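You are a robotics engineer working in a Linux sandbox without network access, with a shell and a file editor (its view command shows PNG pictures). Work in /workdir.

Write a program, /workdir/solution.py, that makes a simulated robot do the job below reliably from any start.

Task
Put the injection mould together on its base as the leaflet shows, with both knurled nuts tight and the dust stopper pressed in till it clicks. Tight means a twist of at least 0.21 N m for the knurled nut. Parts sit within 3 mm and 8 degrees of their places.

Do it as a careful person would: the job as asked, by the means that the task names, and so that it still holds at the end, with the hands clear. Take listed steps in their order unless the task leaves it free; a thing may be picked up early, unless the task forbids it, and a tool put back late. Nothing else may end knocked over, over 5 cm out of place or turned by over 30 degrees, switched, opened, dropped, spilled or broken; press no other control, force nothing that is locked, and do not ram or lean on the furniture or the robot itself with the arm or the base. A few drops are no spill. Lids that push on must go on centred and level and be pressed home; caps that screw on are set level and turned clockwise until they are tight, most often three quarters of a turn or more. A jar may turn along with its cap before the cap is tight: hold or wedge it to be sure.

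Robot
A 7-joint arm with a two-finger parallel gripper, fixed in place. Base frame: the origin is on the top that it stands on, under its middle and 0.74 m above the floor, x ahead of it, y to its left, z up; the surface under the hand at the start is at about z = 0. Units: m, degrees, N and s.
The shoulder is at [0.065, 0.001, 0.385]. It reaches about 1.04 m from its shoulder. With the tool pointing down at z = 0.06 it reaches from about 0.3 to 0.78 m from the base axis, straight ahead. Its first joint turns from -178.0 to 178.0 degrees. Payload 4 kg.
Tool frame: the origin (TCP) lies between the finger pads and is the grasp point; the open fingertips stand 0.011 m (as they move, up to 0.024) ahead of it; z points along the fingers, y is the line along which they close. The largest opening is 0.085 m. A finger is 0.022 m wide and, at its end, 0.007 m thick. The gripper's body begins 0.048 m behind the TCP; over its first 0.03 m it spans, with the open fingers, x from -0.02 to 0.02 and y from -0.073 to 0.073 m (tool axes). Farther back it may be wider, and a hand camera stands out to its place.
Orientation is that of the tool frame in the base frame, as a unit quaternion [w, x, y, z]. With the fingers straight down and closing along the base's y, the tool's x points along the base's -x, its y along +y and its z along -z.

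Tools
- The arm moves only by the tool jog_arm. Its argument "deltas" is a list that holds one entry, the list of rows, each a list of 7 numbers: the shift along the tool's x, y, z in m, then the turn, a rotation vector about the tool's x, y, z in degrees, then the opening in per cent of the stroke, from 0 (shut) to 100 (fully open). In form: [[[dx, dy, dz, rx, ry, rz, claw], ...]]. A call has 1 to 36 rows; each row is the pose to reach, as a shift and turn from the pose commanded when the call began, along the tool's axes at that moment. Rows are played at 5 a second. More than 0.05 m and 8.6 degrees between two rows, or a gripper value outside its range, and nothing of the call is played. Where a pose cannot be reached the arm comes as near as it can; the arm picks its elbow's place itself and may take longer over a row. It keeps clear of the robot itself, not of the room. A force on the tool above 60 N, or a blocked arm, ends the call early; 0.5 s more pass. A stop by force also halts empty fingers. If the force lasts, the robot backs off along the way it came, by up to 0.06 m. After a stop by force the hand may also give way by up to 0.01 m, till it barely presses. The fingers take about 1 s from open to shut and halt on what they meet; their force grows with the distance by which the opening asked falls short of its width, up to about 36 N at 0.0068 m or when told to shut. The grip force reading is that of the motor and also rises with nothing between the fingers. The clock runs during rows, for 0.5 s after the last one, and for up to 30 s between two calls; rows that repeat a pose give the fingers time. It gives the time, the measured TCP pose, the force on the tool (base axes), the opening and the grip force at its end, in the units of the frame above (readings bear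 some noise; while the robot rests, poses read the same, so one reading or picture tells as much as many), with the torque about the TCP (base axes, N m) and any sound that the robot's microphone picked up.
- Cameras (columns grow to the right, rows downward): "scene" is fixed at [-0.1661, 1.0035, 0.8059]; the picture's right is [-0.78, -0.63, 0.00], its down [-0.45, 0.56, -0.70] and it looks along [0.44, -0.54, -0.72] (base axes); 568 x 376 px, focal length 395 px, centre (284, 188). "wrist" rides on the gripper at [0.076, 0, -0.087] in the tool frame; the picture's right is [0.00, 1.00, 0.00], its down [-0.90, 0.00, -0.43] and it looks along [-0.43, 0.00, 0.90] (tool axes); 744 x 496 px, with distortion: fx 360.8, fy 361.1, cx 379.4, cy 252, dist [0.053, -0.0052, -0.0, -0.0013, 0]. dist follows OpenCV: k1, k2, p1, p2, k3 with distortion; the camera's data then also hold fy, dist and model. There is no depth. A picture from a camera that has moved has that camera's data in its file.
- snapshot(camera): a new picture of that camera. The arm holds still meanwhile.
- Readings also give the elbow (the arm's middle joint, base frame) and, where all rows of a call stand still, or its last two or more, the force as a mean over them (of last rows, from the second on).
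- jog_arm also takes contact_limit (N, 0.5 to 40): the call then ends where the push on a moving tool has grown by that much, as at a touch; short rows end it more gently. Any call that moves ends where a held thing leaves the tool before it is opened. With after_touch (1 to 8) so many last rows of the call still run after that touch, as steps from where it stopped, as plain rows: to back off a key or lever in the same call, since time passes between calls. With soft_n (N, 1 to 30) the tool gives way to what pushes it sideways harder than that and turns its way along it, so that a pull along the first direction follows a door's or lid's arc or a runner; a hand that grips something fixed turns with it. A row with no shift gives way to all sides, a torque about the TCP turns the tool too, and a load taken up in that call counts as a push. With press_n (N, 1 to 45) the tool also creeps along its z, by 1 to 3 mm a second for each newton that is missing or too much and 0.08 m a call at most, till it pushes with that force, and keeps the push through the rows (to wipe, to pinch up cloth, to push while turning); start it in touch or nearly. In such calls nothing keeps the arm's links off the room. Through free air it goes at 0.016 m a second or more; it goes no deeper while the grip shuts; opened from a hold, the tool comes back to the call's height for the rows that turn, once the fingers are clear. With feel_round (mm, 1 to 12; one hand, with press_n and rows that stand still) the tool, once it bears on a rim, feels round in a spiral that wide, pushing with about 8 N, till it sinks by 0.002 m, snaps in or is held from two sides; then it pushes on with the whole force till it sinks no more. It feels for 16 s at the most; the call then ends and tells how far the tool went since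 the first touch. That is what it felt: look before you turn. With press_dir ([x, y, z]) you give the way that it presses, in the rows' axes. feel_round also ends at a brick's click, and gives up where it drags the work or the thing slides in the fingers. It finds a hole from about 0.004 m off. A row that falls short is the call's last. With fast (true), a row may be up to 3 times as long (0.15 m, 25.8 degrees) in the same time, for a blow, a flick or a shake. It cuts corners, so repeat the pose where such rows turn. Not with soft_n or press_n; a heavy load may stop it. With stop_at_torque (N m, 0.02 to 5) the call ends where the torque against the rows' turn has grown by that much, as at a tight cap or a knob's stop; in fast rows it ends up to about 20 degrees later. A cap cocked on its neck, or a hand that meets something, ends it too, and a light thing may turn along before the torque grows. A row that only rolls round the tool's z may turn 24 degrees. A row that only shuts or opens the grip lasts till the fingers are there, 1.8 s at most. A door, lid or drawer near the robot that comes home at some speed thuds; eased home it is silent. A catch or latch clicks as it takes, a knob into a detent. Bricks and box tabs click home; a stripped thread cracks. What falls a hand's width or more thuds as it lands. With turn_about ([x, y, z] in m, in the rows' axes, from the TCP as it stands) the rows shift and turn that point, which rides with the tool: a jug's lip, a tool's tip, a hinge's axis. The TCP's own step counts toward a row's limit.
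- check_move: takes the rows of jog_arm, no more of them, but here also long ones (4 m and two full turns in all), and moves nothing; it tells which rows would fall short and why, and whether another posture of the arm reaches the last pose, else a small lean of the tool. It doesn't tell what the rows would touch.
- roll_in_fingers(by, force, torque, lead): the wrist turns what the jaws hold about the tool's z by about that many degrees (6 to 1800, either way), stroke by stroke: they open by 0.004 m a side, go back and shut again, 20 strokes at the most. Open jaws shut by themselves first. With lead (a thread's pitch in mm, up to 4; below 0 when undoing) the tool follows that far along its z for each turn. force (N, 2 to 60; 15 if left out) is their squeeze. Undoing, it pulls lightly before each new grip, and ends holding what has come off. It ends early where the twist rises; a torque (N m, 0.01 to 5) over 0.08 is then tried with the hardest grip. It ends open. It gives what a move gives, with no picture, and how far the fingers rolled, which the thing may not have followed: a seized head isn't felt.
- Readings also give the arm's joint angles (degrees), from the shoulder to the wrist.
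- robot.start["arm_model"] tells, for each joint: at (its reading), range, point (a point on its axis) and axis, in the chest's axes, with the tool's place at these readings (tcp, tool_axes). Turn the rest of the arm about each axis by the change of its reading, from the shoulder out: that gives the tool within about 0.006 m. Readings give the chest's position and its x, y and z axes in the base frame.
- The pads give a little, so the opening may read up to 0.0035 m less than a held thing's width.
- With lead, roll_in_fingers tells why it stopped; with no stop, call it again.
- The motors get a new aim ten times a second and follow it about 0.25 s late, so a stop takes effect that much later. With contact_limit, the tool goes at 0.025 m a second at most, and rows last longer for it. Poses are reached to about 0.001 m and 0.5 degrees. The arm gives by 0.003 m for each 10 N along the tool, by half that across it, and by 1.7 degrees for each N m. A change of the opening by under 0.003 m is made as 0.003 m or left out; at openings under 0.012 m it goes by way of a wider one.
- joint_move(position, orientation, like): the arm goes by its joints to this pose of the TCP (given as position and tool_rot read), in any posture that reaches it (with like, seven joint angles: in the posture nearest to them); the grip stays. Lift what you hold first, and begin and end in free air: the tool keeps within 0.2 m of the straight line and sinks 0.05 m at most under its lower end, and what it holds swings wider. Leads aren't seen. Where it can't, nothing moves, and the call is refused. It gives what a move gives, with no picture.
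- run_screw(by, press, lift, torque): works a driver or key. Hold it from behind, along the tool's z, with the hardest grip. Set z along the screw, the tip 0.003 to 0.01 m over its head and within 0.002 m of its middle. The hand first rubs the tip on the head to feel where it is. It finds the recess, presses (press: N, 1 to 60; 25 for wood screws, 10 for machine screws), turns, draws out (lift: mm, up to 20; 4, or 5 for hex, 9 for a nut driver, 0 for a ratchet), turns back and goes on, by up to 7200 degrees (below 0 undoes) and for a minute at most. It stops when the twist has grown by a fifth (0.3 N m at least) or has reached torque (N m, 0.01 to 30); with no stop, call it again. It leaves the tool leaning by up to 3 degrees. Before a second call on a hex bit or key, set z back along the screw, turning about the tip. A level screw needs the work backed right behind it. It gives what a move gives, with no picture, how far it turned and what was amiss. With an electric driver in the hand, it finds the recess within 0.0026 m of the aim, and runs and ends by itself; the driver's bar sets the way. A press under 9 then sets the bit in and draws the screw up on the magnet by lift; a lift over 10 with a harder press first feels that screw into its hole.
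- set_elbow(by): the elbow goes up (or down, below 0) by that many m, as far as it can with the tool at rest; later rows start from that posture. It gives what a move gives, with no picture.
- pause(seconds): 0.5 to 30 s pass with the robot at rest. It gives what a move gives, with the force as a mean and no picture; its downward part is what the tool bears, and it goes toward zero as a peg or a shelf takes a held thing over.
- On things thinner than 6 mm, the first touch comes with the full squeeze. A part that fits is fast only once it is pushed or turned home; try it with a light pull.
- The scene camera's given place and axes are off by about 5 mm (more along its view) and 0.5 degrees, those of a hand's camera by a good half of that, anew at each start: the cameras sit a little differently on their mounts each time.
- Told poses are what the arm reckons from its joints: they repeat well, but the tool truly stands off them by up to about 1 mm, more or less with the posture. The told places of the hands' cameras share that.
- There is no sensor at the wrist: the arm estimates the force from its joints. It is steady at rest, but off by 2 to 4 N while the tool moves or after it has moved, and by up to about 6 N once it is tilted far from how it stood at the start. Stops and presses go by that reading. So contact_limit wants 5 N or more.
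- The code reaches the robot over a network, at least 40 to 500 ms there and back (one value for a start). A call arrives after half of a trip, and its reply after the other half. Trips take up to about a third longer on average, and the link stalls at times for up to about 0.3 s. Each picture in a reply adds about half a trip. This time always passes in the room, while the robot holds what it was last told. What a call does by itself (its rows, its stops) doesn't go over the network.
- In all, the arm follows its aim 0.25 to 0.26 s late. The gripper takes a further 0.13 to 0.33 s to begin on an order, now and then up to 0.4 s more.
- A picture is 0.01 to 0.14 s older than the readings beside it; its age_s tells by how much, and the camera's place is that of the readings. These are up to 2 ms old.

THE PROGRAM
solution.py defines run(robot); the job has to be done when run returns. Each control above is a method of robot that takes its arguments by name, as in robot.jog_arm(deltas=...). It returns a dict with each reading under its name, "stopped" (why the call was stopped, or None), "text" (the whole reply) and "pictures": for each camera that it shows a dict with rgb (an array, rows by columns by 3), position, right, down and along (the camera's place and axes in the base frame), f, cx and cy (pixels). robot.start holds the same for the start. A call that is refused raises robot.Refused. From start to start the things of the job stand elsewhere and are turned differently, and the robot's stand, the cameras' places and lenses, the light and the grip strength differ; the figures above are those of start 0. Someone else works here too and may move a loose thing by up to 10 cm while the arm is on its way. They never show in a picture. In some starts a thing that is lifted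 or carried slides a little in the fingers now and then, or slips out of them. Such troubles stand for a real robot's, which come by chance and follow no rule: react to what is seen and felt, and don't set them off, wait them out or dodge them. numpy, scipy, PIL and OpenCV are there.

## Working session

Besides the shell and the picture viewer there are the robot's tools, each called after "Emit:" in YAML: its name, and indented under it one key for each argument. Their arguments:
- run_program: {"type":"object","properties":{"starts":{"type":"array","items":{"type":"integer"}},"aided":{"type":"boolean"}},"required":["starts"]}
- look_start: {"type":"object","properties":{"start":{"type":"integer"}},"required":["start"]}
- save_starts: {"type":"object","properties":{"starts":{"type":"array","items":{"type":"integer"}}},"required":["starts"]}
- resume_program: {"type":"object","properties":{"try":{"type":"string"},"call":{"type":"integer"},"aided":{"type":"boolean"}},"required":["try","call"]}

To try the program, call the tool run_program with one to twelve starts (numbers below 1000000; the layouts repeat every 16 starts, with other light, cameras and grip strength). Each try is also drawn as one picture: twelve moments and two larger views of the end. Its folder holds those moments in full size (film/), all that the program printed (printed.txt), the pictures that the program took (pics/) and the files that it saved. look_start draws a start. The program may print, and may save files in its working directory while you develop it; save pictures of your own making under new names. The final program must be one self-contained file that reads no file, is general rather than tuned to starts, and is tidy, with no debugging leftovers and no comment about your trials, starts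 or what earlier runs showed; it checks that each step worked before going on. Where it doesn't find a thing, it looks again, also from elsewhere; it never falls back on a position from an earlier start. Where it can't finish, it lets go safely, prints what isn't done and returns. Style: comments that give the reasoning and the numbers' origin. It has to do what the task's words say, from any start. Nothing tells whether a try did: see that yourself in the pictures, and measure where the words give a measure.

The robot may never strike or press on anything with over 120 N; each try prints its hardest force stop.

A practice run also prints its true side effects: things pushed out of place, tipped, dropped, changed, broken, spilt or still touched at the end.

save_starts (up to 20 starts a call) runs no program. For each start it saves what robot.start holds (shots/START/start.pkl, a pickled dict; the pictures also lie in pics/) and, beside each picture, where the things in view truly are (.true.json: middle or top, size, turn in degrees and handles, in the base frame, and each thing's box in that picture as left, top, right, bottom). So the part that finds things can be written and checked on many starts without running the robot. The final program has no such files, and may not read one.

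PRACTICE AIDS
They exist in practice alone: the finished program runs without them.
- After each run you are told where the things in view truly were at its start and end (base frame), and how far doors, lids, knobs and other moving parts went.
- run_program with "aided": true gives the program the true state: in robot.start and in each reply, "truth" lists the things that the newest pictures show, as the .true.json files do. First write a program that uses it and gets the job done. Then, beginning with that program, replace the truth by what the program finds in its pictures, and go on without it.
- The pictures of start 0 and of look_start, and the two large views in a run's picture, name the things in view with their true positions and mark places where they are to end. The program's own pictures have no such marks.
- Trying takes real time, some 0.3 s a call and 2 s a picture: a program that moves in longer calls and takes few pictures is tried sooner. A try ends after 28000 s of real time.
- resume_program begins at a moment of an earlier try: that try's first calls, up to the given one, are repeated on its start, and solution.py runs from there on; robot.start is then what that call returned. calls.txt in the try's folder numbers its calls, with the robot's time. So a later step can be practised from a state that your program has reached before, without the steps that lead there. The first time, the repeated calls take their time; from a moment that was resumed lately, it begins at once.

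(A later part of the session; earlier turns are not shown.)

```bash
cd /workdir; cat src/j_job.py
```

```text
# ---------------------------------------------------------------------------------------------
# The job.
# ---------------------------------------------------------------------------------------------
HOME = 2.7  # a part is home within so much of its seat; the task allows 3
# A nut slips 3 mm over its stud and meets the thread 7 mm above its seat; the stopper meets its
# catch 2 mm above its own. Up to these heights they are in, but still loose.
ENTERED = {"nut": 8.7, "stopper": 3.2}


def sits_on(seat, part, reach):
    off = part.middle - seat.middle
    return norm(off[:2]) < 2.5 and abs(off[2]) < reach and abs(wrap(part.lean, 180)) < 5


class Job:
    def __init__(self, robot):
        self.robot, self.arm, self.bench = robot, Arm(robot), Bench()
        self.held, self.grip = None, None  # the part in the fingers, and its pose in the tool's frame
        self.span = 0.0                    # the opening at which it is held
        self.fast = set()                  # the steps whose nut is tight or whose stopper has clicked
        self.spreads = itertools.cycle((1.0, 1.25, 1.6))  # each new survey looks from other places

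    # ----- moving about -----

    @property
    def droop(self):
        """How much lower the held part may hang unseen: its end dips so far as it swivels by 25 degrees."""
        return 0.42 * self.held.shape.high[0]

    def room(self, pose):
        """The free space round the hand and what it holds, with the tool at this pose. A strip
        40 mm high over the table is kept free for what has not been seen."""
        movers = [hand_at(pose, self.arm.width)]
        if self.held:
            movers += [Thing(self.held.kind, shift(z=-dip) @ pose @ self.grip) for dip in (0, self.droop)]
        return min(min(gap(mover, self.bench.but(self.held), 15), mover.lowest - 40) for mover in movers)

    def cross(self, goal):
        """Up as far as is needed to clear everything, across, and down to the goal."""
        arm = self.arm
        arm.raise_elbow()
        step = inv(arm.aim) @ goal
        if norm(step[:3, 3]) < 12 and norm(turn_of(step)) < 10 and not arm.tangled:
            poses = straight(arm.aim, goal)
        else:
            for height in np.arange(min(arm.aim[2, 3], goal[2, 3]), 480, 15):
                up, over = (shift(z=max(height - pose[2, 3], 0)) @ pose for pose in (arm.aim, goal))
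                across = sweep(arm.stance_near(up), stance(over))
                if all(self.room(pose) > 12 for pose in [up, *across]):
                    break
            poses = (straight(arm.aim, up) * int(height > arm.aim[2, 3]) + across
                     + straight(over, goal) * int(height > goal[2, 3]))
        poses = SLIP(self, poses)  # DEV
        arrived = arm.play(poses)
        self.check_hold()
        arm.raise_elbow()
        return arrived

    def travel(self, goal):
        if self.cross(goal) and not self.arm.tangled:
            return
        log('   untangle', self.arm.reply["joint angles"], self.arm.reply["stopped"], stance(goal))  # DEV
        self.cross(leaning(300, np.clip(stance(self.arm.aim)[1], -70, 70), 350, 35))
        if self.arm.tangled:
            self.arm.untangle()
            log('   joint move', self.arm.reply["joint angles"])  # DEV
            self.check_hold()
        if not self.cross(goal):
            raise Trouble("the arm did not get there")

    def move(self, pose, step=ROW_MM, **options):
        arrived = self.arm.go(pose, step, **options)
        self.check_hold()
        return arrived

    def carry(self, pose, step=ROW_MM, **options):
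        """Moves the held part straight to a pose."""
        return self.move(pose @ inv(self.grip), step, **options)

    def rise(self, by):
        if self.arm.pose[2, 3] < 280:
            self.move(shift(z=by) @ self.arm.pose, 10)

    def check_hold(self):
        if not self.held:
            return
        self.held.pose = self.arm.pose @ self.grip
        if self.arm.reply["stopped"]:
            self.arm.set_fingers(0)
        if self.arm.width < self.span - 3:
            part, self.held = self.held, None
            self.bench.forget(part)
            raise Trouble(f"the {part.kind} slipped from the fingers")

    # ----- looking -----

    def look_from(self, view):
        self.travel(view)
        return self.arm.look()

    def survey(self):
        """Two arcs of views over the part of the table that the scene camera faces."""
        scene = Picture(self.robot.start["pictures"]["scene"])
        x, y, _ = scene.on_level(scene.centre)[0] - SHOULDER
        bearing, spread = np.degrees(np.arctan2(y, x)), next(self.spreads)
        way = -1 if stance(self.arm.aim)[1] > bearing else 1
        return [leaning(reach, np.clip(bearing + way * spread * off, -140, 100), height, lean)
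                for reach, height, lean, offs in ((280, 310, 10, (-70, -35, 0, 35, 70)),
                                                  (385, 340, 35, (56, 28, 0, -28, -56))) for off in offs]

    def views_of(self, spot):
        """Tool poses that look at a spot from three sides."""
        bearing = np.degrees(np.arctan2(spot[1], spot[0] - SHOULDER[0]))
        for twist in (0, 110, -110):
            for swing in (0, -15, 15, -30, 30, -45):
                view = shift(*spot) @ turn(z=bearing) @ turn(y=swing) @ turn(z=twist) @ DOWN @ shift(z=-190)
                if reachable(view) and self.room(view) > 12:
                    yield view
                    break

    def take_stock(self):
        """Finds the base and the parts, and then looks at the base from near."""
        self.bench = bench = Bench()
        scene = Picture(self.robot.start["pictures"]["scene"])
        bench.set_leaflet(scene)
        bench.take_stock(scene, [self.look_from(view) for view in self.survey()])
        log_things(bench.things)  # DEV
        for base in bench.known("base"):
            views = [base.pose @ turn(z=yaw) @ shift(-20, 0, 190) @ DOWN for yaw in (0, 90, 180, 270)]
            views = sorted(filter(reachable, views), key=lambda view: stance(view)[TWIST])
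            if len(views) < 3:
                views += self.views_of(base.middle)
            if bench.calibrate(base, [self.look_from(view) for view in views]):
                bench.mould = [base]
                return
        raise Trouble("the mould's base is not in sight")

    def search(self, seat):
        """Looks for a part where it went missing, on the rack and the mould, and then all over."""
        bench, kind, pictures = self.bench, seat.kind, []
        self.arm.set_fingers(STROKE)
        spots, bench.lost = bench.last_seen(kind), [thing for thing in bench.lost if thing.kind != kind]
        spots += [rack.middle for rack in bench.known("rack") if kind == "pin"] + [seat.middle]
        for k, spot in enumerate(spots):
            if lacking(kind, bench.things) and all(norm((spot - other)[:2]) > 50 for other in spots[:k]):
                pictures = [self.look_from(view) for view in self.views_of(spot * (1, 1, 0.4))]
                SEARCHED(self, seat, spot)  # DEV
                near = norm((spot - seat.middle)[:2]) <= 50  # from afar, an empty seat looks like a filled one
                bench.update(pictures, None, (0.5, 0.4, 0.33), seat if near else None)
                bench.find_strays(kind, spot, pictures)
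        if lacking(kind, bench.things):
            pictures += [self.look_from(view) for view in self.survey()]
            bench.take_in(pictures, (0.5, 0.4, 0.3))
        log('   searched', [desc(thing) for thing in bench.loose(kind)])  # DEV
        if not bench.loose(kind):
            raise Trouble(f"there is no {kind} in sight")

    def fit_held(self, picture):
        """Finds the part in the fingers. Between the flat pads it can only slide and swivel."""
        tool, others = self.arm.pose, self.bench.but(self.held)

        def fitted(grip, play):
            part = Thing(self.held.kind, tool @ grip)
            quality = fit([part], [picture], play, others, axes=tool[:3, :3])[0]
            # Any pose would fit in which the fingers hide nearly all of it.
            return quality * min(1, 1.3 * view_of(part, picture, others) / in_view), inv(tool) @ part.pose

        before, tip = self.grip, fingertip(self.span)
        in_view = min(view_of(Thing(self.held.kind, tool @ before), picture, others), 0.5) + 0.01
        quality, self.grip = fitted(before, (1.5, 0.5, 0.4, 0.3, 1.5, 0.5))
        if quality < 0.65:  # it may have slid too far for the fit to follow
            log('   held poor', round(quality, 2))  # DEV
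            pinch, best = shift(z=tip - 5), quality + 0.03
            for x, z, swivel in itertools.product(range(-15, 16, 3), range(-3, 22, 3), range(-30, 31, 10)):
                guess = shift(x, 0, z) @ pinch @ turn(y=swivel) @ inv(pinch) @ before
                found, grip = fitted(guess, (3, 0.5, 3, 0.3, 5, 0.5))
                slide, points = inv(pinch) @ grip @ inv(before) @ pinch, apply(grip, self.held.shape.points)
                # Stray edges fit some pose or other, so a long slide needs better evidence.
                score = found - 0.01 * norm(slide[:3, 3]) - 0.003 * norm(turn_of(slide))
                if found > 0.55 and score > best and ((abs(points[:, 0]) < 11) & (points[:, 2] < tip - 2)).any():
                    best, quality, self.grip = score, found, grip
        self.held.pose, self.held.merit = tool @ self.grip, quality
        log('   held', round(quality, 2), self.grip[:3, 3], 'moved', self.grip[:3, 3] - before[:3, 3], turn_of(self.grip @ inv(before)))  # DEV
        show(picture, [self.held], self.bench.things)  # DEV

    # ----- taking a part -----

    def approach(self, seat):
        """Goes over the next part, and plans anew till a close look has changed nothing."""
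        self.arm.set_fingers(STROKE)
        bench, part, place = self.bench, None, None
        earlier = bench.attempts
        for _ in range(6):
            if not bench.loose(seat.kind):
                break
            seen, bench.attempts = part, earlier
            part, plan = bench.plan(seat, self.arm.pose[:3, 3])
            bench.attempts = earlier + [(part.middle, plan and plan.pick @ plan.tool)]
            hover = plan.pick @ plan.tool @ shift(z=-HOVER) if plan else next(self.views_of(part.middle), None)
            log(' plan', desc(part), plan and (stance(plan.pick @ plan.tool), plan.width, plan.opening))  # DEV
            if hover is None or (part is seen and norm(part.middle - place) < 4):
                return part, plan
            picture, place = self.look_from(hover), part.middle
            bench.update([picture])
            show(picture, [part], self.bench.things)  # DEV
        raise Trouble(f"the {seat.kind} is not where it seemed to be")

    def nudge(self, part, seat):
        """Pushes a part to where the fingers can get round it."""
        poses = plan_nudge(part, seat, self.bench.things, self.bench.is_table)
        if not poses:
            self.bench.forget(part)
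            raise Trouble(f"there is no way to take hold of the {part.kind}")
        start, end = poses
        picture = self.look_from(start @ shift(z=-HOVER))
        there = self.bench.refit(part, picture)
        self.bench.forget(part)
        self.arm.set_fingers(0)
        if there and self.move(start, 4, contact_limit=10):
            left = np.inf  # a plate goes by jerks; it is pushed on for as long as it gives way
            while norm((end - self.arm.pose)[:3, 3]) < left - 3:
                left = norm((end - self.arm.pose)[:3, 3])
                if self.move(end, 4, contact_limit=18):
                    break
            self.move(shift(*(start - end)[:3, 3] / 10) @ self.arm.pose)
        log('   nudged', self.arm.pose[:3, 3] - end[:3, 3])  # DEV
        self.move(self.arm.pose @ shift(z=-HOVER), 10)

    def pick(self, part, plan):
        arm = self.arm
        target = plan.pick @ plan.tool
        hover = target @ shift(z=-HOVER)

        def back_off(reason):
            arm.set_fingers(plan.opening)
            arm.go(hover)
            self.bench.forget(part)
            raise Trouble(reason)

        self.travel(hover)
        arm.set_fingers(plan.opening)
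        if not (arm.go(target @ shift(z=-6), 5, contact_limit=10) and arm.go(target, 2, contact_limit=10)):
            if norm((arm.pose - target)[:3, 3]) > 2.5 or hand_at(arm.pose, arm.width).lowest > 3.5:
                back_off(f"something is in the way to the {part.kind}")
            arm.go(shift(z=0.7) @ arm.pose)  # it was only the table
        # A last look: it may have been moved meanwhile.
        picture, before = arm.look(), part.pose
        if not self.bench.refit(part, picture):
            back_off(f"the {part.kind} is no longer there")
        if angle(part.pose[:3, 2], before[:3, 2]) > 45:
            arm.go(hover)
            raise Trouble(f"the {part.kind} lies the other way round")
        log('   last look', round(view_of(part, picture, self.bench.things), 2), 0, round(part.merit, 2))  # DEV
        arm.set_fingers(0)
        log('   grasp', round(arm.width, 1), 'tilt', round(angle(target[:3, 2], -UP)))  # DEV
        if not plan.width - 4.5 < arm.width < max(plan.width + 2.5, plan.opening - 10):
            back_off(f"the fingers missed the {part.kind}")
        self.held, self.span, self.grip = part, arm.width, inv(arm.pose) @ part.pose
        if arm.width < plan.width + 1.5:  # the fingers have centred the part and turned it square with them
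            slide = inv(arm.pose) @ part.pose @ inv(before) @ plan.pick @ plan.tool
            self.grip = shift(slide[0, 3], 0, slide[2, 3]) @ inv(plan.tool)
        self.move(shift(z=20) @ arm.aim, 5)
        self.move(shift(z=30) @ arm.aim)
        self.fit_held(arm.look())

    # ----- putting it down -----

    def stand(self, goals, steepest):
        """Of the goals, that to which the held part is best brought, and the opening to let go."""
        poses = [pose for goal in goals for pose in alike(self.held.kind, goal)]
        ways = stands(poses, inv(self.grip), self.span, steepest, 2.5)
        best = best_stand(ways, self.span, self.bench.but(self.held))
        return best and best[1:]

    def height_over(self, goal):
        return (self.arm.pose @ self.grip)[2, 3] - goal[2, 3]

    def release(self, opening):
        arm = self.arm
        arm.go(arm.pose)  # takes the load off, so that the hand does not jump as it lets go
        self.held.pose, self.held = arm.pose @ self.grip, None
        arm.set_fingers(opening)
        arm.go(arm.aim @ shift(z=-20), 7)
        arm.go(arm.aim @ shift(z=20 - HOVER))
        arm.set_fingers(STROKE)

    def set_down(self, seat=None):
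        """Stands or lays the held part on a bare place on the table."""
        part, bench = self.held, self.bench
        for goals in itertools.chain(bench.stages(part, seat), bench.stages(part, None)):
            if stand := self.stand(goals, STEEPEST + 5):
                break
        else:
            return self.let_lie()
        goal, opening = stand
        picture = self.look_from(shift(z=30) @ goal @ inv(self.grip))
        self.fit_held(picture)
        bench.update([picture], part)
        if gap(Thing(part.kind, goal), bench.but(part)) < 15:
            raise Trouble(f"the place for the {part.kind} is taken")
        if not self.stand([goal], STEEPEST + 10):  # it has slid meanwhile
            return self.let_lie()
        self.carry(shift(z=12) @ goal, 5, contact_limit=10)
        self.carry(shift(z=-6) @ goal, 2, contact_limit=7)
        log('   set down', round(self.height_over(goal), 1), desc(part))  # DEV
        sure = part.merit > 0.4 and abs(self.height_over(goal)) < 4
        self.release(opening)
        part.pose = shift(z=-part.lowest) @ part.pose
        if not sure:
            bench.forget(part)

    def let_lie(self):
        """Lowers the held part onto a bare place just as it hangs, to be looked for afresh."""
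        part, arm = self.held, self.arm
        spots = self.bench.free_spots(part)
        if spots:
            self.travel(upright_over(spots[0], 90, self.span))
        arm.go(shift(z=2 - hand_at(arm.pose, self.span).lowest) @ arm.pose, 3, contact_limit=7)
        log('   let lie', arm.pose[:3, 3])  # DEV
        self.release(self.span + 12)
        self.bench.forget(part)

    def lower(self, goal, reach):
        """Lowers the held part onto its seat, to within reach of it; false if it sticks."""
        part = self.held
        # It hovers as low as it can with room to shift sideways.
        lift = next((lift + 3 for lift in range(120, 12, -3)
                     if gap(Thing(part.kind, shift(z=lift) @ goal), self.bench.mould) < 7), 15)
        self.travel(shift(z=lift + 12 + self.droop) @ goal @ inv(self.grip))
        for height in (lift + 20,) * (part.kind in PLATES) + (lift, lift - 3):
            picture = self.arm.look()
            self.fit_held(picture)
            if part.merit < 0.4 or not self.stand([goal], steepest_for(part.kind) + 10):
                return False
            seat = self.bench.mould_shift(picture) @ goal
            show(picture, [joined(self.bench.mould)], [part])  # DEV
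            self.carry(shift(z=height) @ seat, 5)
        SLIP(self, None)  # DEV
        for depth in (3, 15):  # the second only if it has met nothing yet
            self.carry(shift(z=-depth) @ seat, 2.5, contact_limit=10)
            if self.height_over(goal) > -2:
                break
        log('   down', (self.arm.pose @ self.grip)[:3, 3] - seat[:3, 3], bool(self.arm.reply["stopped"]))  # DEV
        # The holes leave 0.4 mm of play, about what the camera can tell: a rim is left by feel.
        before = np.inf
        while reach < self.height_over(goal) < before - 1.5 and norm((part.pose - seat)[:2, 3]) < 5:
            before = self.height_over(goal)
            self.arm.press(12, feel_round=3)
            self.check_hold()
            log('   felt', (self.arm.pose @ self.grip)[:3, 3] - seat[:3, 3], str(self.arm.reply["stopped"])[18:70])  # DEV
        if before < np.inf:  # it may have given way in the fingers instead of sinking in
            self.fit_held(self.arm.look())
        if (-14 < self.height_over(goal) < max(reach, 4.5) and norm((part.pose - seat)[:2, 3]) < 5
                and angle(part.pose[:3, 2], seat[:3, 2]) < 10):
            return True
        self.move(shift(z=lift + 5 - self.height_over(goal)) @ self.arm.pose, 4)
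        return False

    def start_nut(self, goal):
        """Turns the nut clockwise under a light push, and tries by a pull if the thread has taken."""
        arm = self.arm
        turned = np.clip(arm.reply["joint angles"][6] + 130, 30, 120)  # well short of the joint's end
        poses = [about(self.held.middle, turn(z=-part)) @ arm.aim for part in np.linspace(0, turned, 20)]
        arm.press(8, poses[:6] + list(itertools.takewhile(reachable, poses[6:])))  # a leaning wrist swings round
        self.check_hold()
        before = self.height_over(goal)
        self.move(shift(z=9) @ arm.pose, 1, contact_limit=6)
        log('   started', round(before, 1), round(self.height_over(goal), 1))  # DEV
        return self.height_over(goal) < before + 3

    def fit_in(self, seat):
        """Brings the held part onto its seat; false if that does not work out with this grip."""
        part = self.held
        for _ in range(3):
            stand = self.stand([seat.pose], steepest_for(part.kind) + 6)
            if not stand or part.merit < 0.4:  # no way in, or no telling how it sits in the fingers
                break
            goal, opening = stand
            if self.lower(goal, ENTERED.get(part.kind, HOME)) and (part.kind != "nut" or self.start_nut(goal)):
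                self.release(opening)
                self.inspect(part, seat)
                return True
        return False

    def inspect(self, part, seat):
        """Believes a part to be on its seat only if a picture shows it there; else it counts as
        missing, and is looked for from several sides."""
        self.bench.forget(part)
        picture = self.arm.look()
        moved = self.bench.mould_shift(picture)
        part.pose = moved @ shift(z=max(part.pose[2, 3] - seat.pose[2, 3], 0)) @ seat.pose
        judge(part, [picture], self.bench.things, IN_HOLE)
        show(picture, [part], self.bench.things)  # DEV
        part.pose = inv(moved) @ part.pose
        if part.merit > 0.45 and sits_on(seat, part, ENTERED.get(part.kind, HOME - 1) + 1):
            self.bench.things.append(part)
            self.bench.lost.remove(part)
        self.bench.check_pins([picture])
        log('   seated', round(part.merit, 2), round(view_of(part, picture, self.bench.things), 2), (inv(seat.pose) @ part.pose)[:3, 3])  # DEV

    # ----- making it fast -----

    def tighten(self, nut, seat):
        """Runs a nut down its M6 thread, and twists it well over the 0.21 N m that are asked."""
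        arm = self.arm
        lowest = upright_over(seat.pose[:3, 3], 5, 30)
        tool = shift(z=nut.pose[2, 3] - seat.pose[2, 3]) @ lowest
        self.travel(shift(z=40) @ tool)
        arm.set_fingers(42)
        if not arm.go(tool, 4, contact_limit=10):
            raise Trouble("something is in the way to the nut")
        for _ in range(6):  # a call makes two to three turns, and seven are needed
            if arm.pose[2, 3] < lowest[2, 3]:  # the tool follows the thread even if the nut lags
                arm.go(shift(z=lowest[2, 3] + 1 - arm.pose[2, 3]) @ arm.pose)
            stop = arm.roll(1800, 0.25)
            log('   rolled', round(arm.pose[2, 3] - lowest[2, 3], 1), arm.reply["text"].split('fingers rolled')[1].replace('\n', ' '))  # DEV
            if stop:
                break
        if "twist" in stop:
            # A margin for the reading's error. Weak fingers slip here, which does no harm.
            arm.roll(30, 0.35)
            log('   rolled', round(arm.pose[2, 3] - lowest[2, 3], 1), arm.reply["text"].split('fingers rolled')[1].replace('\n', ' '))  # DEV
            nut.pose = seat.pose
        arm.set_fingers(45)
        arm.go(shift(z=HOVER) @ arm.aim, 10)
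        return "twist" in stop

    def press_home(self, stopper, seat):
        """Presses the stopper with the shut fingertips, with the 45 N that a push fit takes at most."""
        arm = self.arm
        tool = upright_over(seat.pose[:3, 3], stopper.shape.high[2], 0)
        self.travel(shift(z=40) @ tool)
        arm.set_fingers(0)
        arm.go(shift(z=10) @ tool, 10)
        arm.go(shift(z=-2) @ tool, 2, contact_limit=8)
        clicked = bool(arm.reply.get("heard"))
        arm.press(45, [arm.aim] * 20)
        clicked |= bool(arm.reply.get("heard"))
        log('   pressed', clicked, round(arm.pose[2, 3] - tool[2, 3], 1), arm.reply["ft_force"])  # DEV
        arm.go(shift(z=HOVER + 15) @ arm.pose, 5)
        stopper.pose = seat.pose
        return clicked

    # ----- the steps -----

    def on_seat(self, seat, reach):
        return next((part for part in self.bench.loose(seat.kind) if sits_on(seat, part, reach)), None)

    def advance(self, step):
        """Does the next thing that a step needs."""
        bench, kind, seat = self.bench, step[0], self.bench.seat(step)
        if self.held:
            if self.held.kind != kind or not self.fit_in(seat):
                self.set_down(self.held.kind == kind and seat)
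        elif (part := self.on_seat(seat, HOME)) and (kind not in ENTERED or step in self.fast):
            part.pose = seat.pose
            bench.mould.append(part)
            bench.attempts = []
        elif kind in ENTERED and (part := self.on_seat(seat, ENTERED[kind] + 1)):
            if self.tighten(part, seat) if kind == "nut" else self.press_home(part, seat):
                self.fast.add(step)
            self.arm.set_fingers(STROKE)
            self.inspect(part, seat)
        elif not bench.loose(kind) or (bench.last_seen(kind) and lacking(kind, bench.things)):
            self.search(seat)
        else:
            part, plan = self.approach(seat)
            if plan:
                self.pick(part, plan)
            else:
                self.nudge(part, seat)

    def run(self):
        effort = collections.Counter()
        while steps := self.bench.steps_left():
            step = steps[0]
            if self.bench.mould and (effort[step] == (step == STEPS[0])): save_state(self); log('=====', *step)  # DEV
            effort[step] += 1
            if effort[step] > 50:  # three moves do a step when all goes well
                raise Trouble(f"the {step[0]} could not be put in")
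            try:
                if self.bench.mould:
                    self.advance(step)
                else:
                    self.take_stock()
            except (Trouble, self.robot.Refused) as trouble:
                print(f"Trying again: {trouble}.")
                log('!! trouble', trouble, self.arm.pose[:3, 3], self.arm.reply["time"])  # DEV
                effort[step] += 3
                self.arm.go(shift(z=60 * (self.arm.pose[2, 3] < 250)) @ self.arm.pose, 10)

    def stand_back(self):
        """Puts down what may still be held, and takes the hand clear."""
        for put_down in (self.set_down, self.let_lie):
            if self.held:
                with contextlib.suppress(Trouble, self.robot.Refused):
                    put_down()
        self.rise(80)


def run(robot):
    job = Job(robot)
    load_state(job)  # DEV
    try:
        job.run()
        print("The mould is together, both nuts are tight and the stopper has clicked in.")
    except Exception as trouble:  # whatever went wrong, the hand must not be left holding a part
        print(f"Stopped: {trouble}. Not done: {', '.join(kind for kind, _ in job.bench.steps_left())}.")
    job.stand_back()
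```

```bash
cd /workdir; cat src/a_geom.py src/b_shape.py src/c_parts.py src/d_hand.py
```

```text
"""Puts the injection mould together on its base, in the leaflet's order.

The hand's camera surveys the table, and each part is found by fitting the edges of its known shape
to the pictures. A part is taken with a grip that also suits its seat, measured in the fingers
against the mould, and lowered till it touches; one that stops on a rim is felt into its holes. A
step counts as done only once a picture shows the part on its seat and, for the nuts and the stopper,
the twist was felt or the click heard. What has been moved or has slipped is looked for and taken again.
"""
import collections
import contextlib
import dataclasses
import functools
import itertools

import cv2
import numpy as np
from scipy.spatial.transform import Rotation

# ---------------------------------------------------------------------------------------------
# Frames. Lengths are in mm and angles in degrees; a pose is a 4 x 4 matrix.
# ---------------------------------------------------------------------------------------------
UP = np.array([0.0, 0.0, 1.0])


def frame(place=(0, 0, 0), axes=None):
    pose = np.eye(4)
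    pose[:3, 3] = place
    if axes is not None:
        pose[:3, :3] = axes
    return pose


def shift(x=0.0, y=0.0, z=0.0):
    return frame((x, y, z))


def turn(x=0.0, y=0.0, z=0.0):
    """The turn by the rotation vector (x, y, z)."""
    return frame(axes=cv2.Rodrigues(np.radians([x, y, z], dtype=float))[0])


def about(point, spin):
    """The same turn, about a point."""
    return shift(*point) @ spin @ shift(*-point)


def turn_of(pose):
    return Rotation.from_matrix(pose[:3, :3]).as_rotvec(degrees=True)


def inv(pose):
    return frame(-pose[:3, :3].T @ pose[:3, 3], pose[:3, :3].T)


def apply(pose, points):
    return np.asarray(points, float) @ pose[:3, :3].T + pose[:3, 3]


def norm(vectors):
    return np.linalg.norm(vectors, axis=-1)


def yaw_of(pose):
    return np.degrees(np.arctan2(pose[1, 0], pose[0, 0]))


def angle(a, b):
    return np.degrees(np.arctan2(norm(np.cross(a, b)), np.dot(a, b)))


def wrap(degrees, period=360.0):
    return (degrees + period / 2) % period - period / 2


# ---------------------------------------------------------------------------------------------
# Shapes: boxes and cylinders that stand along their own z, with the edges that a camera sees.
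# ---------------------------------------------------------------------------------------------
def box(length, width, z0, z1, x=0.0, y=0.0):
    return (x, y, (z0 + z1) / 2, length / 2, width / 2, (z1 - z0) / 2, 0)


def rod(diameter, z0, z1, x=0.0, y=0.0):
    return (x, y, (z0 + z1) / 2, diameter / 2, diameter / 2, (z1 - z0) / 2, 1)


def line(a, b, step, weight=1.0):
    """Edge samples, one a row: place (3), direction (3), weight."""
    a, b = np.array(a, float), np.array(b, float)
    count = max(2, round(norm(b - a) / step))
    share = (np.arange(count)[:, None] + 0.5) / count
    return np.c_[a + share * (b - a), np.tile((b - a) / norm(b - a), (count, 1)), [weight] * count]


def circle(diameter, z, x=0.0, y=0.0, weight=1.0):
    phase = np.linspace(0, 2 * np.pi, int(np.clip(1.6 * diameter, 12, 48)), endpoint=False)
    c, s, level = np.cos(phase), np.sin(phase), np.zeros_like(phase)
    return np.c_[x + c * diameter / 2, y + s * diameter / 2, level + z, -s, c, level, level + weight]


def oblong(length, width, z, x=0.0, y=0.0, weight=1.0):
    corners = [(x + i * length / 2, y + j * width / 2, z) for i, j in ((1, 1), (-1, 1), (-1, -1), (1, -1))]
    step = np.clip((length + width) / 40, 2, 5)
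    return np.vstack([line(corners[k - 1], corners[k], step, weight) for k in range(4)])


class Shape:
    """Solids (for hiding and for clearance) and marks, the rims of holes and pockets."""
    FAINT = 0.3  # weight of side and foot edges: the metal sides mirror the table

    def __init__(self, solids, marks=()):
        self.solids, self.marks = np.array(solids, float), marks
        self.cages = []
        for x, y, z, a, b, h, is_rod in solids:
            edges = [circle(2 * a, level, x, y, weight) if is_rod else oblong(2 * a, 2 * b, level, x, y, weight)
                     for level, weight in ((z + h, 1.0), (z - h, self.FAINT))]
            if not is_rod:
                edges += [line((x + i, y + j, z - h), (x + i, y + j, z + h), 5, self.FAINT)
                          for i in (a, -a) for j in (b, -b)]
            self.cages.append(np.vstack(edges))
        self.edges = np.vstack([*self.cages, *marks])
        self.underside = self.edges.copy()  # of a part that is upside down, the foot edges are the clear ones
        feet = np.concatenate([cage[:, 2] == cage[:, 2].min() for cage in self.cages])
        self.underside[:len(feet), 6] = np.where(feet, 1.0, self.FAINT)
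        # Clearance is told from points on the shapes, so long cylinders get hoops between their ends.
        hoops = [circle(2 * a, level, x, y)[::1 if a > 28 else 3] for x, y, z, a, _, h, is_rod in solids if is_rod
                 for level in np.arange(z - h, z + h - 2, 20 if a > 28 else 8)[1:]]
        self.points = np.vstack([*self.cages, *hoops])[:, :3]
        self.low = (self.solids[:, :3] - self.solids[:, 3:6]).min(0)
        self.high = (self.solids[:, :3] + self.solids[:, 3:6]).max(0)
        self.middle = (self.low + self.high) / 2
        self.radius = norm(self.high - self.middle)

    def outline(self, eye):
        """The edge samples that can be seen from eye, with the flanks of the cylinders."""
        edges = [self.edges if eye[2] > 0 else self.underside]
        for x, y, z, r, _, h, _ in self.solids[self.solids[:, 6] > 0]:
            distance = np.hypot(eye[0] - x, eye[1] - y)
            if distance > 1.5 * r:
                for side in (1, -1):
                    phase = np.arctan2(eye[1] - y, eye[0] - x) + side * np.arccos(r / distance)
                    u, v = x + r * np.cos(phase), y + r * np.sin(phase)
                    edges.append(line((u, v, z - h), (u, v, z + h), np.clip(h / 5, 1.5, 3), 0.6))
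        edges = np.vstack(edges)
        return edges[~self.hides(edges[:, :3], eye, -0.15)]

    def hides(self, points, eye, grow=0.0):
        """Which of the points lie behind or in a solid, seen from eye."""
        start = points[:, None] - self.solids[:, :3]
        way = (eye - points)[:, None] + 1e-9
        half = self.solids[:, 3:6] + grow
        one, two = (-half - start) / way, (half - start) / way
        enter, leave = np.minimum(one, two).max(2), np.maximum(one, two).min(2)
        square = (way[..., :2] ** 2).sum(2)
        nearest = -(start[..., :2] * way[..., :2]).sum(2) / square
        chord = nearest ** 2 - ((start[..., :2] ** 2).sum(2) - half[:, 0] ** 2) / square
        root, is_rod = np.sqrt(np.maximum(chord, 0)), self.solids[:, 6] > 0
        enter = np.where(is_rod, np.maximum(enter, nearest - root), enter)
        leave = np.where(is_rod, np.minimum(leave, nearest - root + 2 * root), leave)
        return (np.maximum(enter, 0) < np.minimum(leave, 1)).any(1)

    def distance(self, points):
        """How far each point is from the nearest solid; below zero inside."""
        off = np.abs(points[:, None] - self.solids[:, :3])
        out = off - self.solids[:, 3:6]
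        is_rod = self.solids[:, 6] > 0
        out[:, is_rod, 0] = norm(off[:, is_rod, :2]) - self.solids[is_rod, 3]
        out[:, is_rod, 1] = -1e3
        return (norm(np.maximum(out, 0)) + np.minimum(out.max(2), 0)).min(1)


class Thing:
    def __init__(self, kind, pose, shape=None):
        self.kind, self.pose, self.shape = kind, pose, shape or SHAPES[kind]
        self.merit = 0.0

    @property
    def middle(self):
        return apply(self.pose, self.shape.middle)

    @property
    def lean(self):
        return angle(self.pose[:3, 2], UP)

    @property
    def lowest(self):
        return apply(self.pose, self.shape.points)[:, 2].min()

    def hides(self, points, eye, grow):
        into = inv(self.pose)
        return self.shape.hides(apply(into, points), apply(into, eye), grow)

    def distance(self, *points):
        return self.shape.distance(apply(inv(self.pose), points)).min()


def gap(one, others, most=20.0):
    """The least distance from a thing to the others, up to most; below zero where they overlap."""
    for other in others:
        if norm(one.middle - other.middle) < one.shape.radius + other.shape.radius + most:
            for body, probe in ((one, other), (other, one)):
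                points = apply(inv(body.pose) @ probe.pose, probe.shape.points)
                rim = max(most, 0)
                points = points[((points > body.shape.low - rim) & (points < body.shape.high + rim)).all(1)]
                if len(points):
                    most = min(most, body.shape.distance(points).min())
                if most < -5:
                    return most
    return most


def joined(things):
    """Things that are square with the first of them, as one."""
    solids, marks = [], []
    for thing in things:
        place = (inv(things[0].pose) @ thing.pose)[:3, 3]
        solids += [solid + np.r_[place, np.zeros(4)] for solid in thing.shape.solids]
        marks += [mark + np.r_[place, np.zeros(4)] for mark in thing.shape.marks]
    return Thing(things[0].kind, things[0].pose, Shape(solids, marks))


# ---------------------------------------------------------------------------------------------
# The parts, as measured with the hand's camera. Each stands on z = 0, long side along x.
# ---------------------------------------------------------------------------------------------
POSTS, GUIDES, POCKETS = (-70, 70), (-44, 44), (-20, 20)
PINS = [(x, y) for x in POCKETS for y in (-11, 11)]
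RACK_HOLES = (-110, -70, -30, 10)

SHAPES = {
    "base": Shape([box(205.4, 89.8, 0, 18.7)]  # up to the chamfer; the top is at 20
                  + [rod(12, 20, 107, x) for x in POSTS] + [rod(6, 107, 121, x) for x in POSTS]
                  + [rod(8, 20, 68, x) for x in GUIDES]
                  + [rod(10, 20, 24, x, y) for x in (-93, 93) for y in (-36, 36)]),
    "rack": Shape([box(260, 44, 0, 24)],
                  [circle(12.8, 24, x) for x in (*RACK_HOLES, 60)] + [circle(7.9, 24, 112)]),
    "spacer": Shape([box(26, 56, 0, 52)], [circle(12.8, 52)]),
    "ejector": Shape([box(110, 56, 0, 12)],
                     [circle(8.8, 12, x) for x in GUIDES] + [circle(12.6, 12, x, y) for x, y in PINS]),
    "pin": Shape([rod(12, 0, 5), rod(6, 5, 73), rod(4.2, 73, 76)]),
    "retainer": Shape([box(110, 56, 0, 10)],
                      [circle(8.8, 10, x) for x in GUIDES] + [circle(7.1, 10, x, y) for x, y in PINS]),
    "spring": Shape([rod(16, 0, 29.2)], [circle(8.8, 29.2)]),
    "core": Shape([box(166, 56, 0, 20)],
                  [circle(12.6, 20, x) for x in POSTS] + [oblong(26.8, 40.8, 20, x) for x in POCKETS]),
    "insert": Shape([box(26, 40, 0, 11), box(20.6, 35, 11, 20)],
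                    [circle(7.2, z, 0, y) for y in (-11, 11) for z in (0, 20)]),
    "cavity": Shape([box(166, 56, 0, 18)], [circle(12.6, 18, x) for x in (0, *POSTS)]),
    "nut": Shape([rod(18, 0, 5), rod(29.3, 5, 16)], [circle(8.5, 0), circle(8.5, 16)]),
    "bush": Shape([rod(12, 0, 18), rod(26, 18, 34)], [circle(7.6, 34)]),
    "ring": Shape([rod(52, 0, 12)], [circle(26.9, 12)]),
    "stopper": Shape([rod(5.2, 0, 1.5), rod(7, 1.5, 7), rod(19.8, 7, 18), rod(18, 18, 19)]),
    "leaflet": Shape([box(420, 297, -12, 0)]),
    "prop": Shape([box(440, 330, 0, 5, y=100)]),  # the leaflet's prop and the strip behind it
    # The robot's own foot, column, plate, pole and first link.
    "stand": Shape([rod(240, 0, 15), rod(210, 15, 73), box(210, 346, 73, 103, 16, 43),
                    rod(60, 103, 900, -55, 168), rod(110, 103, 450, 60, 0)]),
}


def resting(kind, tip_x=0.0, tip_y=0.0):
    """The pose of a part that is tipped so and rests on the table with its middle over the origin."""
    shape, tipped = SHAPES[kind], turn(tip_x, tip_y)
    x, y, _ = apply(tipped, shape.middle)
    return shift(-x, -y, -apply(tipped, shape.points)[:, 2].min()) @ tipped


# How each kind can come to rest. A headed part also lies on its head's rim and its other end.
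RESTS = {kind: [resting(kind, *tip) for tip in tips] for kind, tips in {
    "base": [()], "rack": [()], "ejector": [()], "retainer": [()], "core": [()], "cavity": [()],
    "ring": [()], "leaflet": [(59, 0)],
    "spacer": [(), (90, 0), (0, 90)],
    "insert": [(), (90, 0), (0, 90), (180, 0)],
    "pin": [(), (0, 93)],
    "spring": [(), (0, 90)],
    "nut": [(), (0, 90), (0, 180)],
    "bush": [(), (0, 69), (0, 90), (0, 180)],
    "stopper": [(), (0, 20), (0, 44), (0, 90), (0, 180)],
}.items()}
ROUND = ("pin", "spring", "nut", "bush", "ring", "stopper")
EITHER_WAY_UP = ("spacer", "spring")
STEPPED = ("pin", "insert", "nut", "bush", "stopper")  # wider at one end
PLATES = ("ejector", "retainer", "core", "cavity")
LONG = ("base", "rack", *PLATES)
COUNTS = {**dict.fromkeys(RESTS, 1), "spacer": 2, "pin": 4, "spring": 2, "insert": 2, "nut": 2}


def lacking(kind, things):
    return sum(thing.kind == kind for thing in things) < COUNTS[kind]


# ---------------------------------------------------------------------------------------------
# The hand, in the tool frame, as measured in side views.
# ---------------------------------------------------------------------------------------------
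def fingertip(opening):
    """How far the fingertips stand ahead of the TCP: they swing on links 57 mm long."""
    return np.sqrt(57.15 ** 2 - (opening / 2 - 5.2) ** 2) - 32.3


WRIST = [rod(78, -330, -103),
         box(24, 36, -122, -85, x=-43),    # fitting opposite the camera
         box(42, 38, -115, -82, x=82),     # camera, with 4 mm to spare
         box(32, 12, -126, -103, x=54),    # its bracket
         box(46, 94, -172, -140, x=58)]    # housing on the wrist


@functools.lru_cache(None)
def hand_shape(opening, with_wrist=False):
    tip, inner = fingertip(opening), opening / 2
    solids = [box(39, 60, -103, -48), box(39, 146, -95, -62)]
    for side in (1, -1):
        solids += [box(22, 7.5, tip - 7, tip, y=side * (inner + 3.75)),
                   box(22, 13, tip - 40, tip - 7, y=side * (inner + 6.5)),
                   box(30, 32, tip - 56, tip - 39, y=side * (inner + 15.5)),
                   box(39, 10 + 0.55 * inner, -64, tip - 50, y=side * (9 + 0.725 * inner)),
                   box(24, 34, -64, tip - 50, y=side * (inner + 29))]
    return Shape(solids + WRIST * with_wrist)
```

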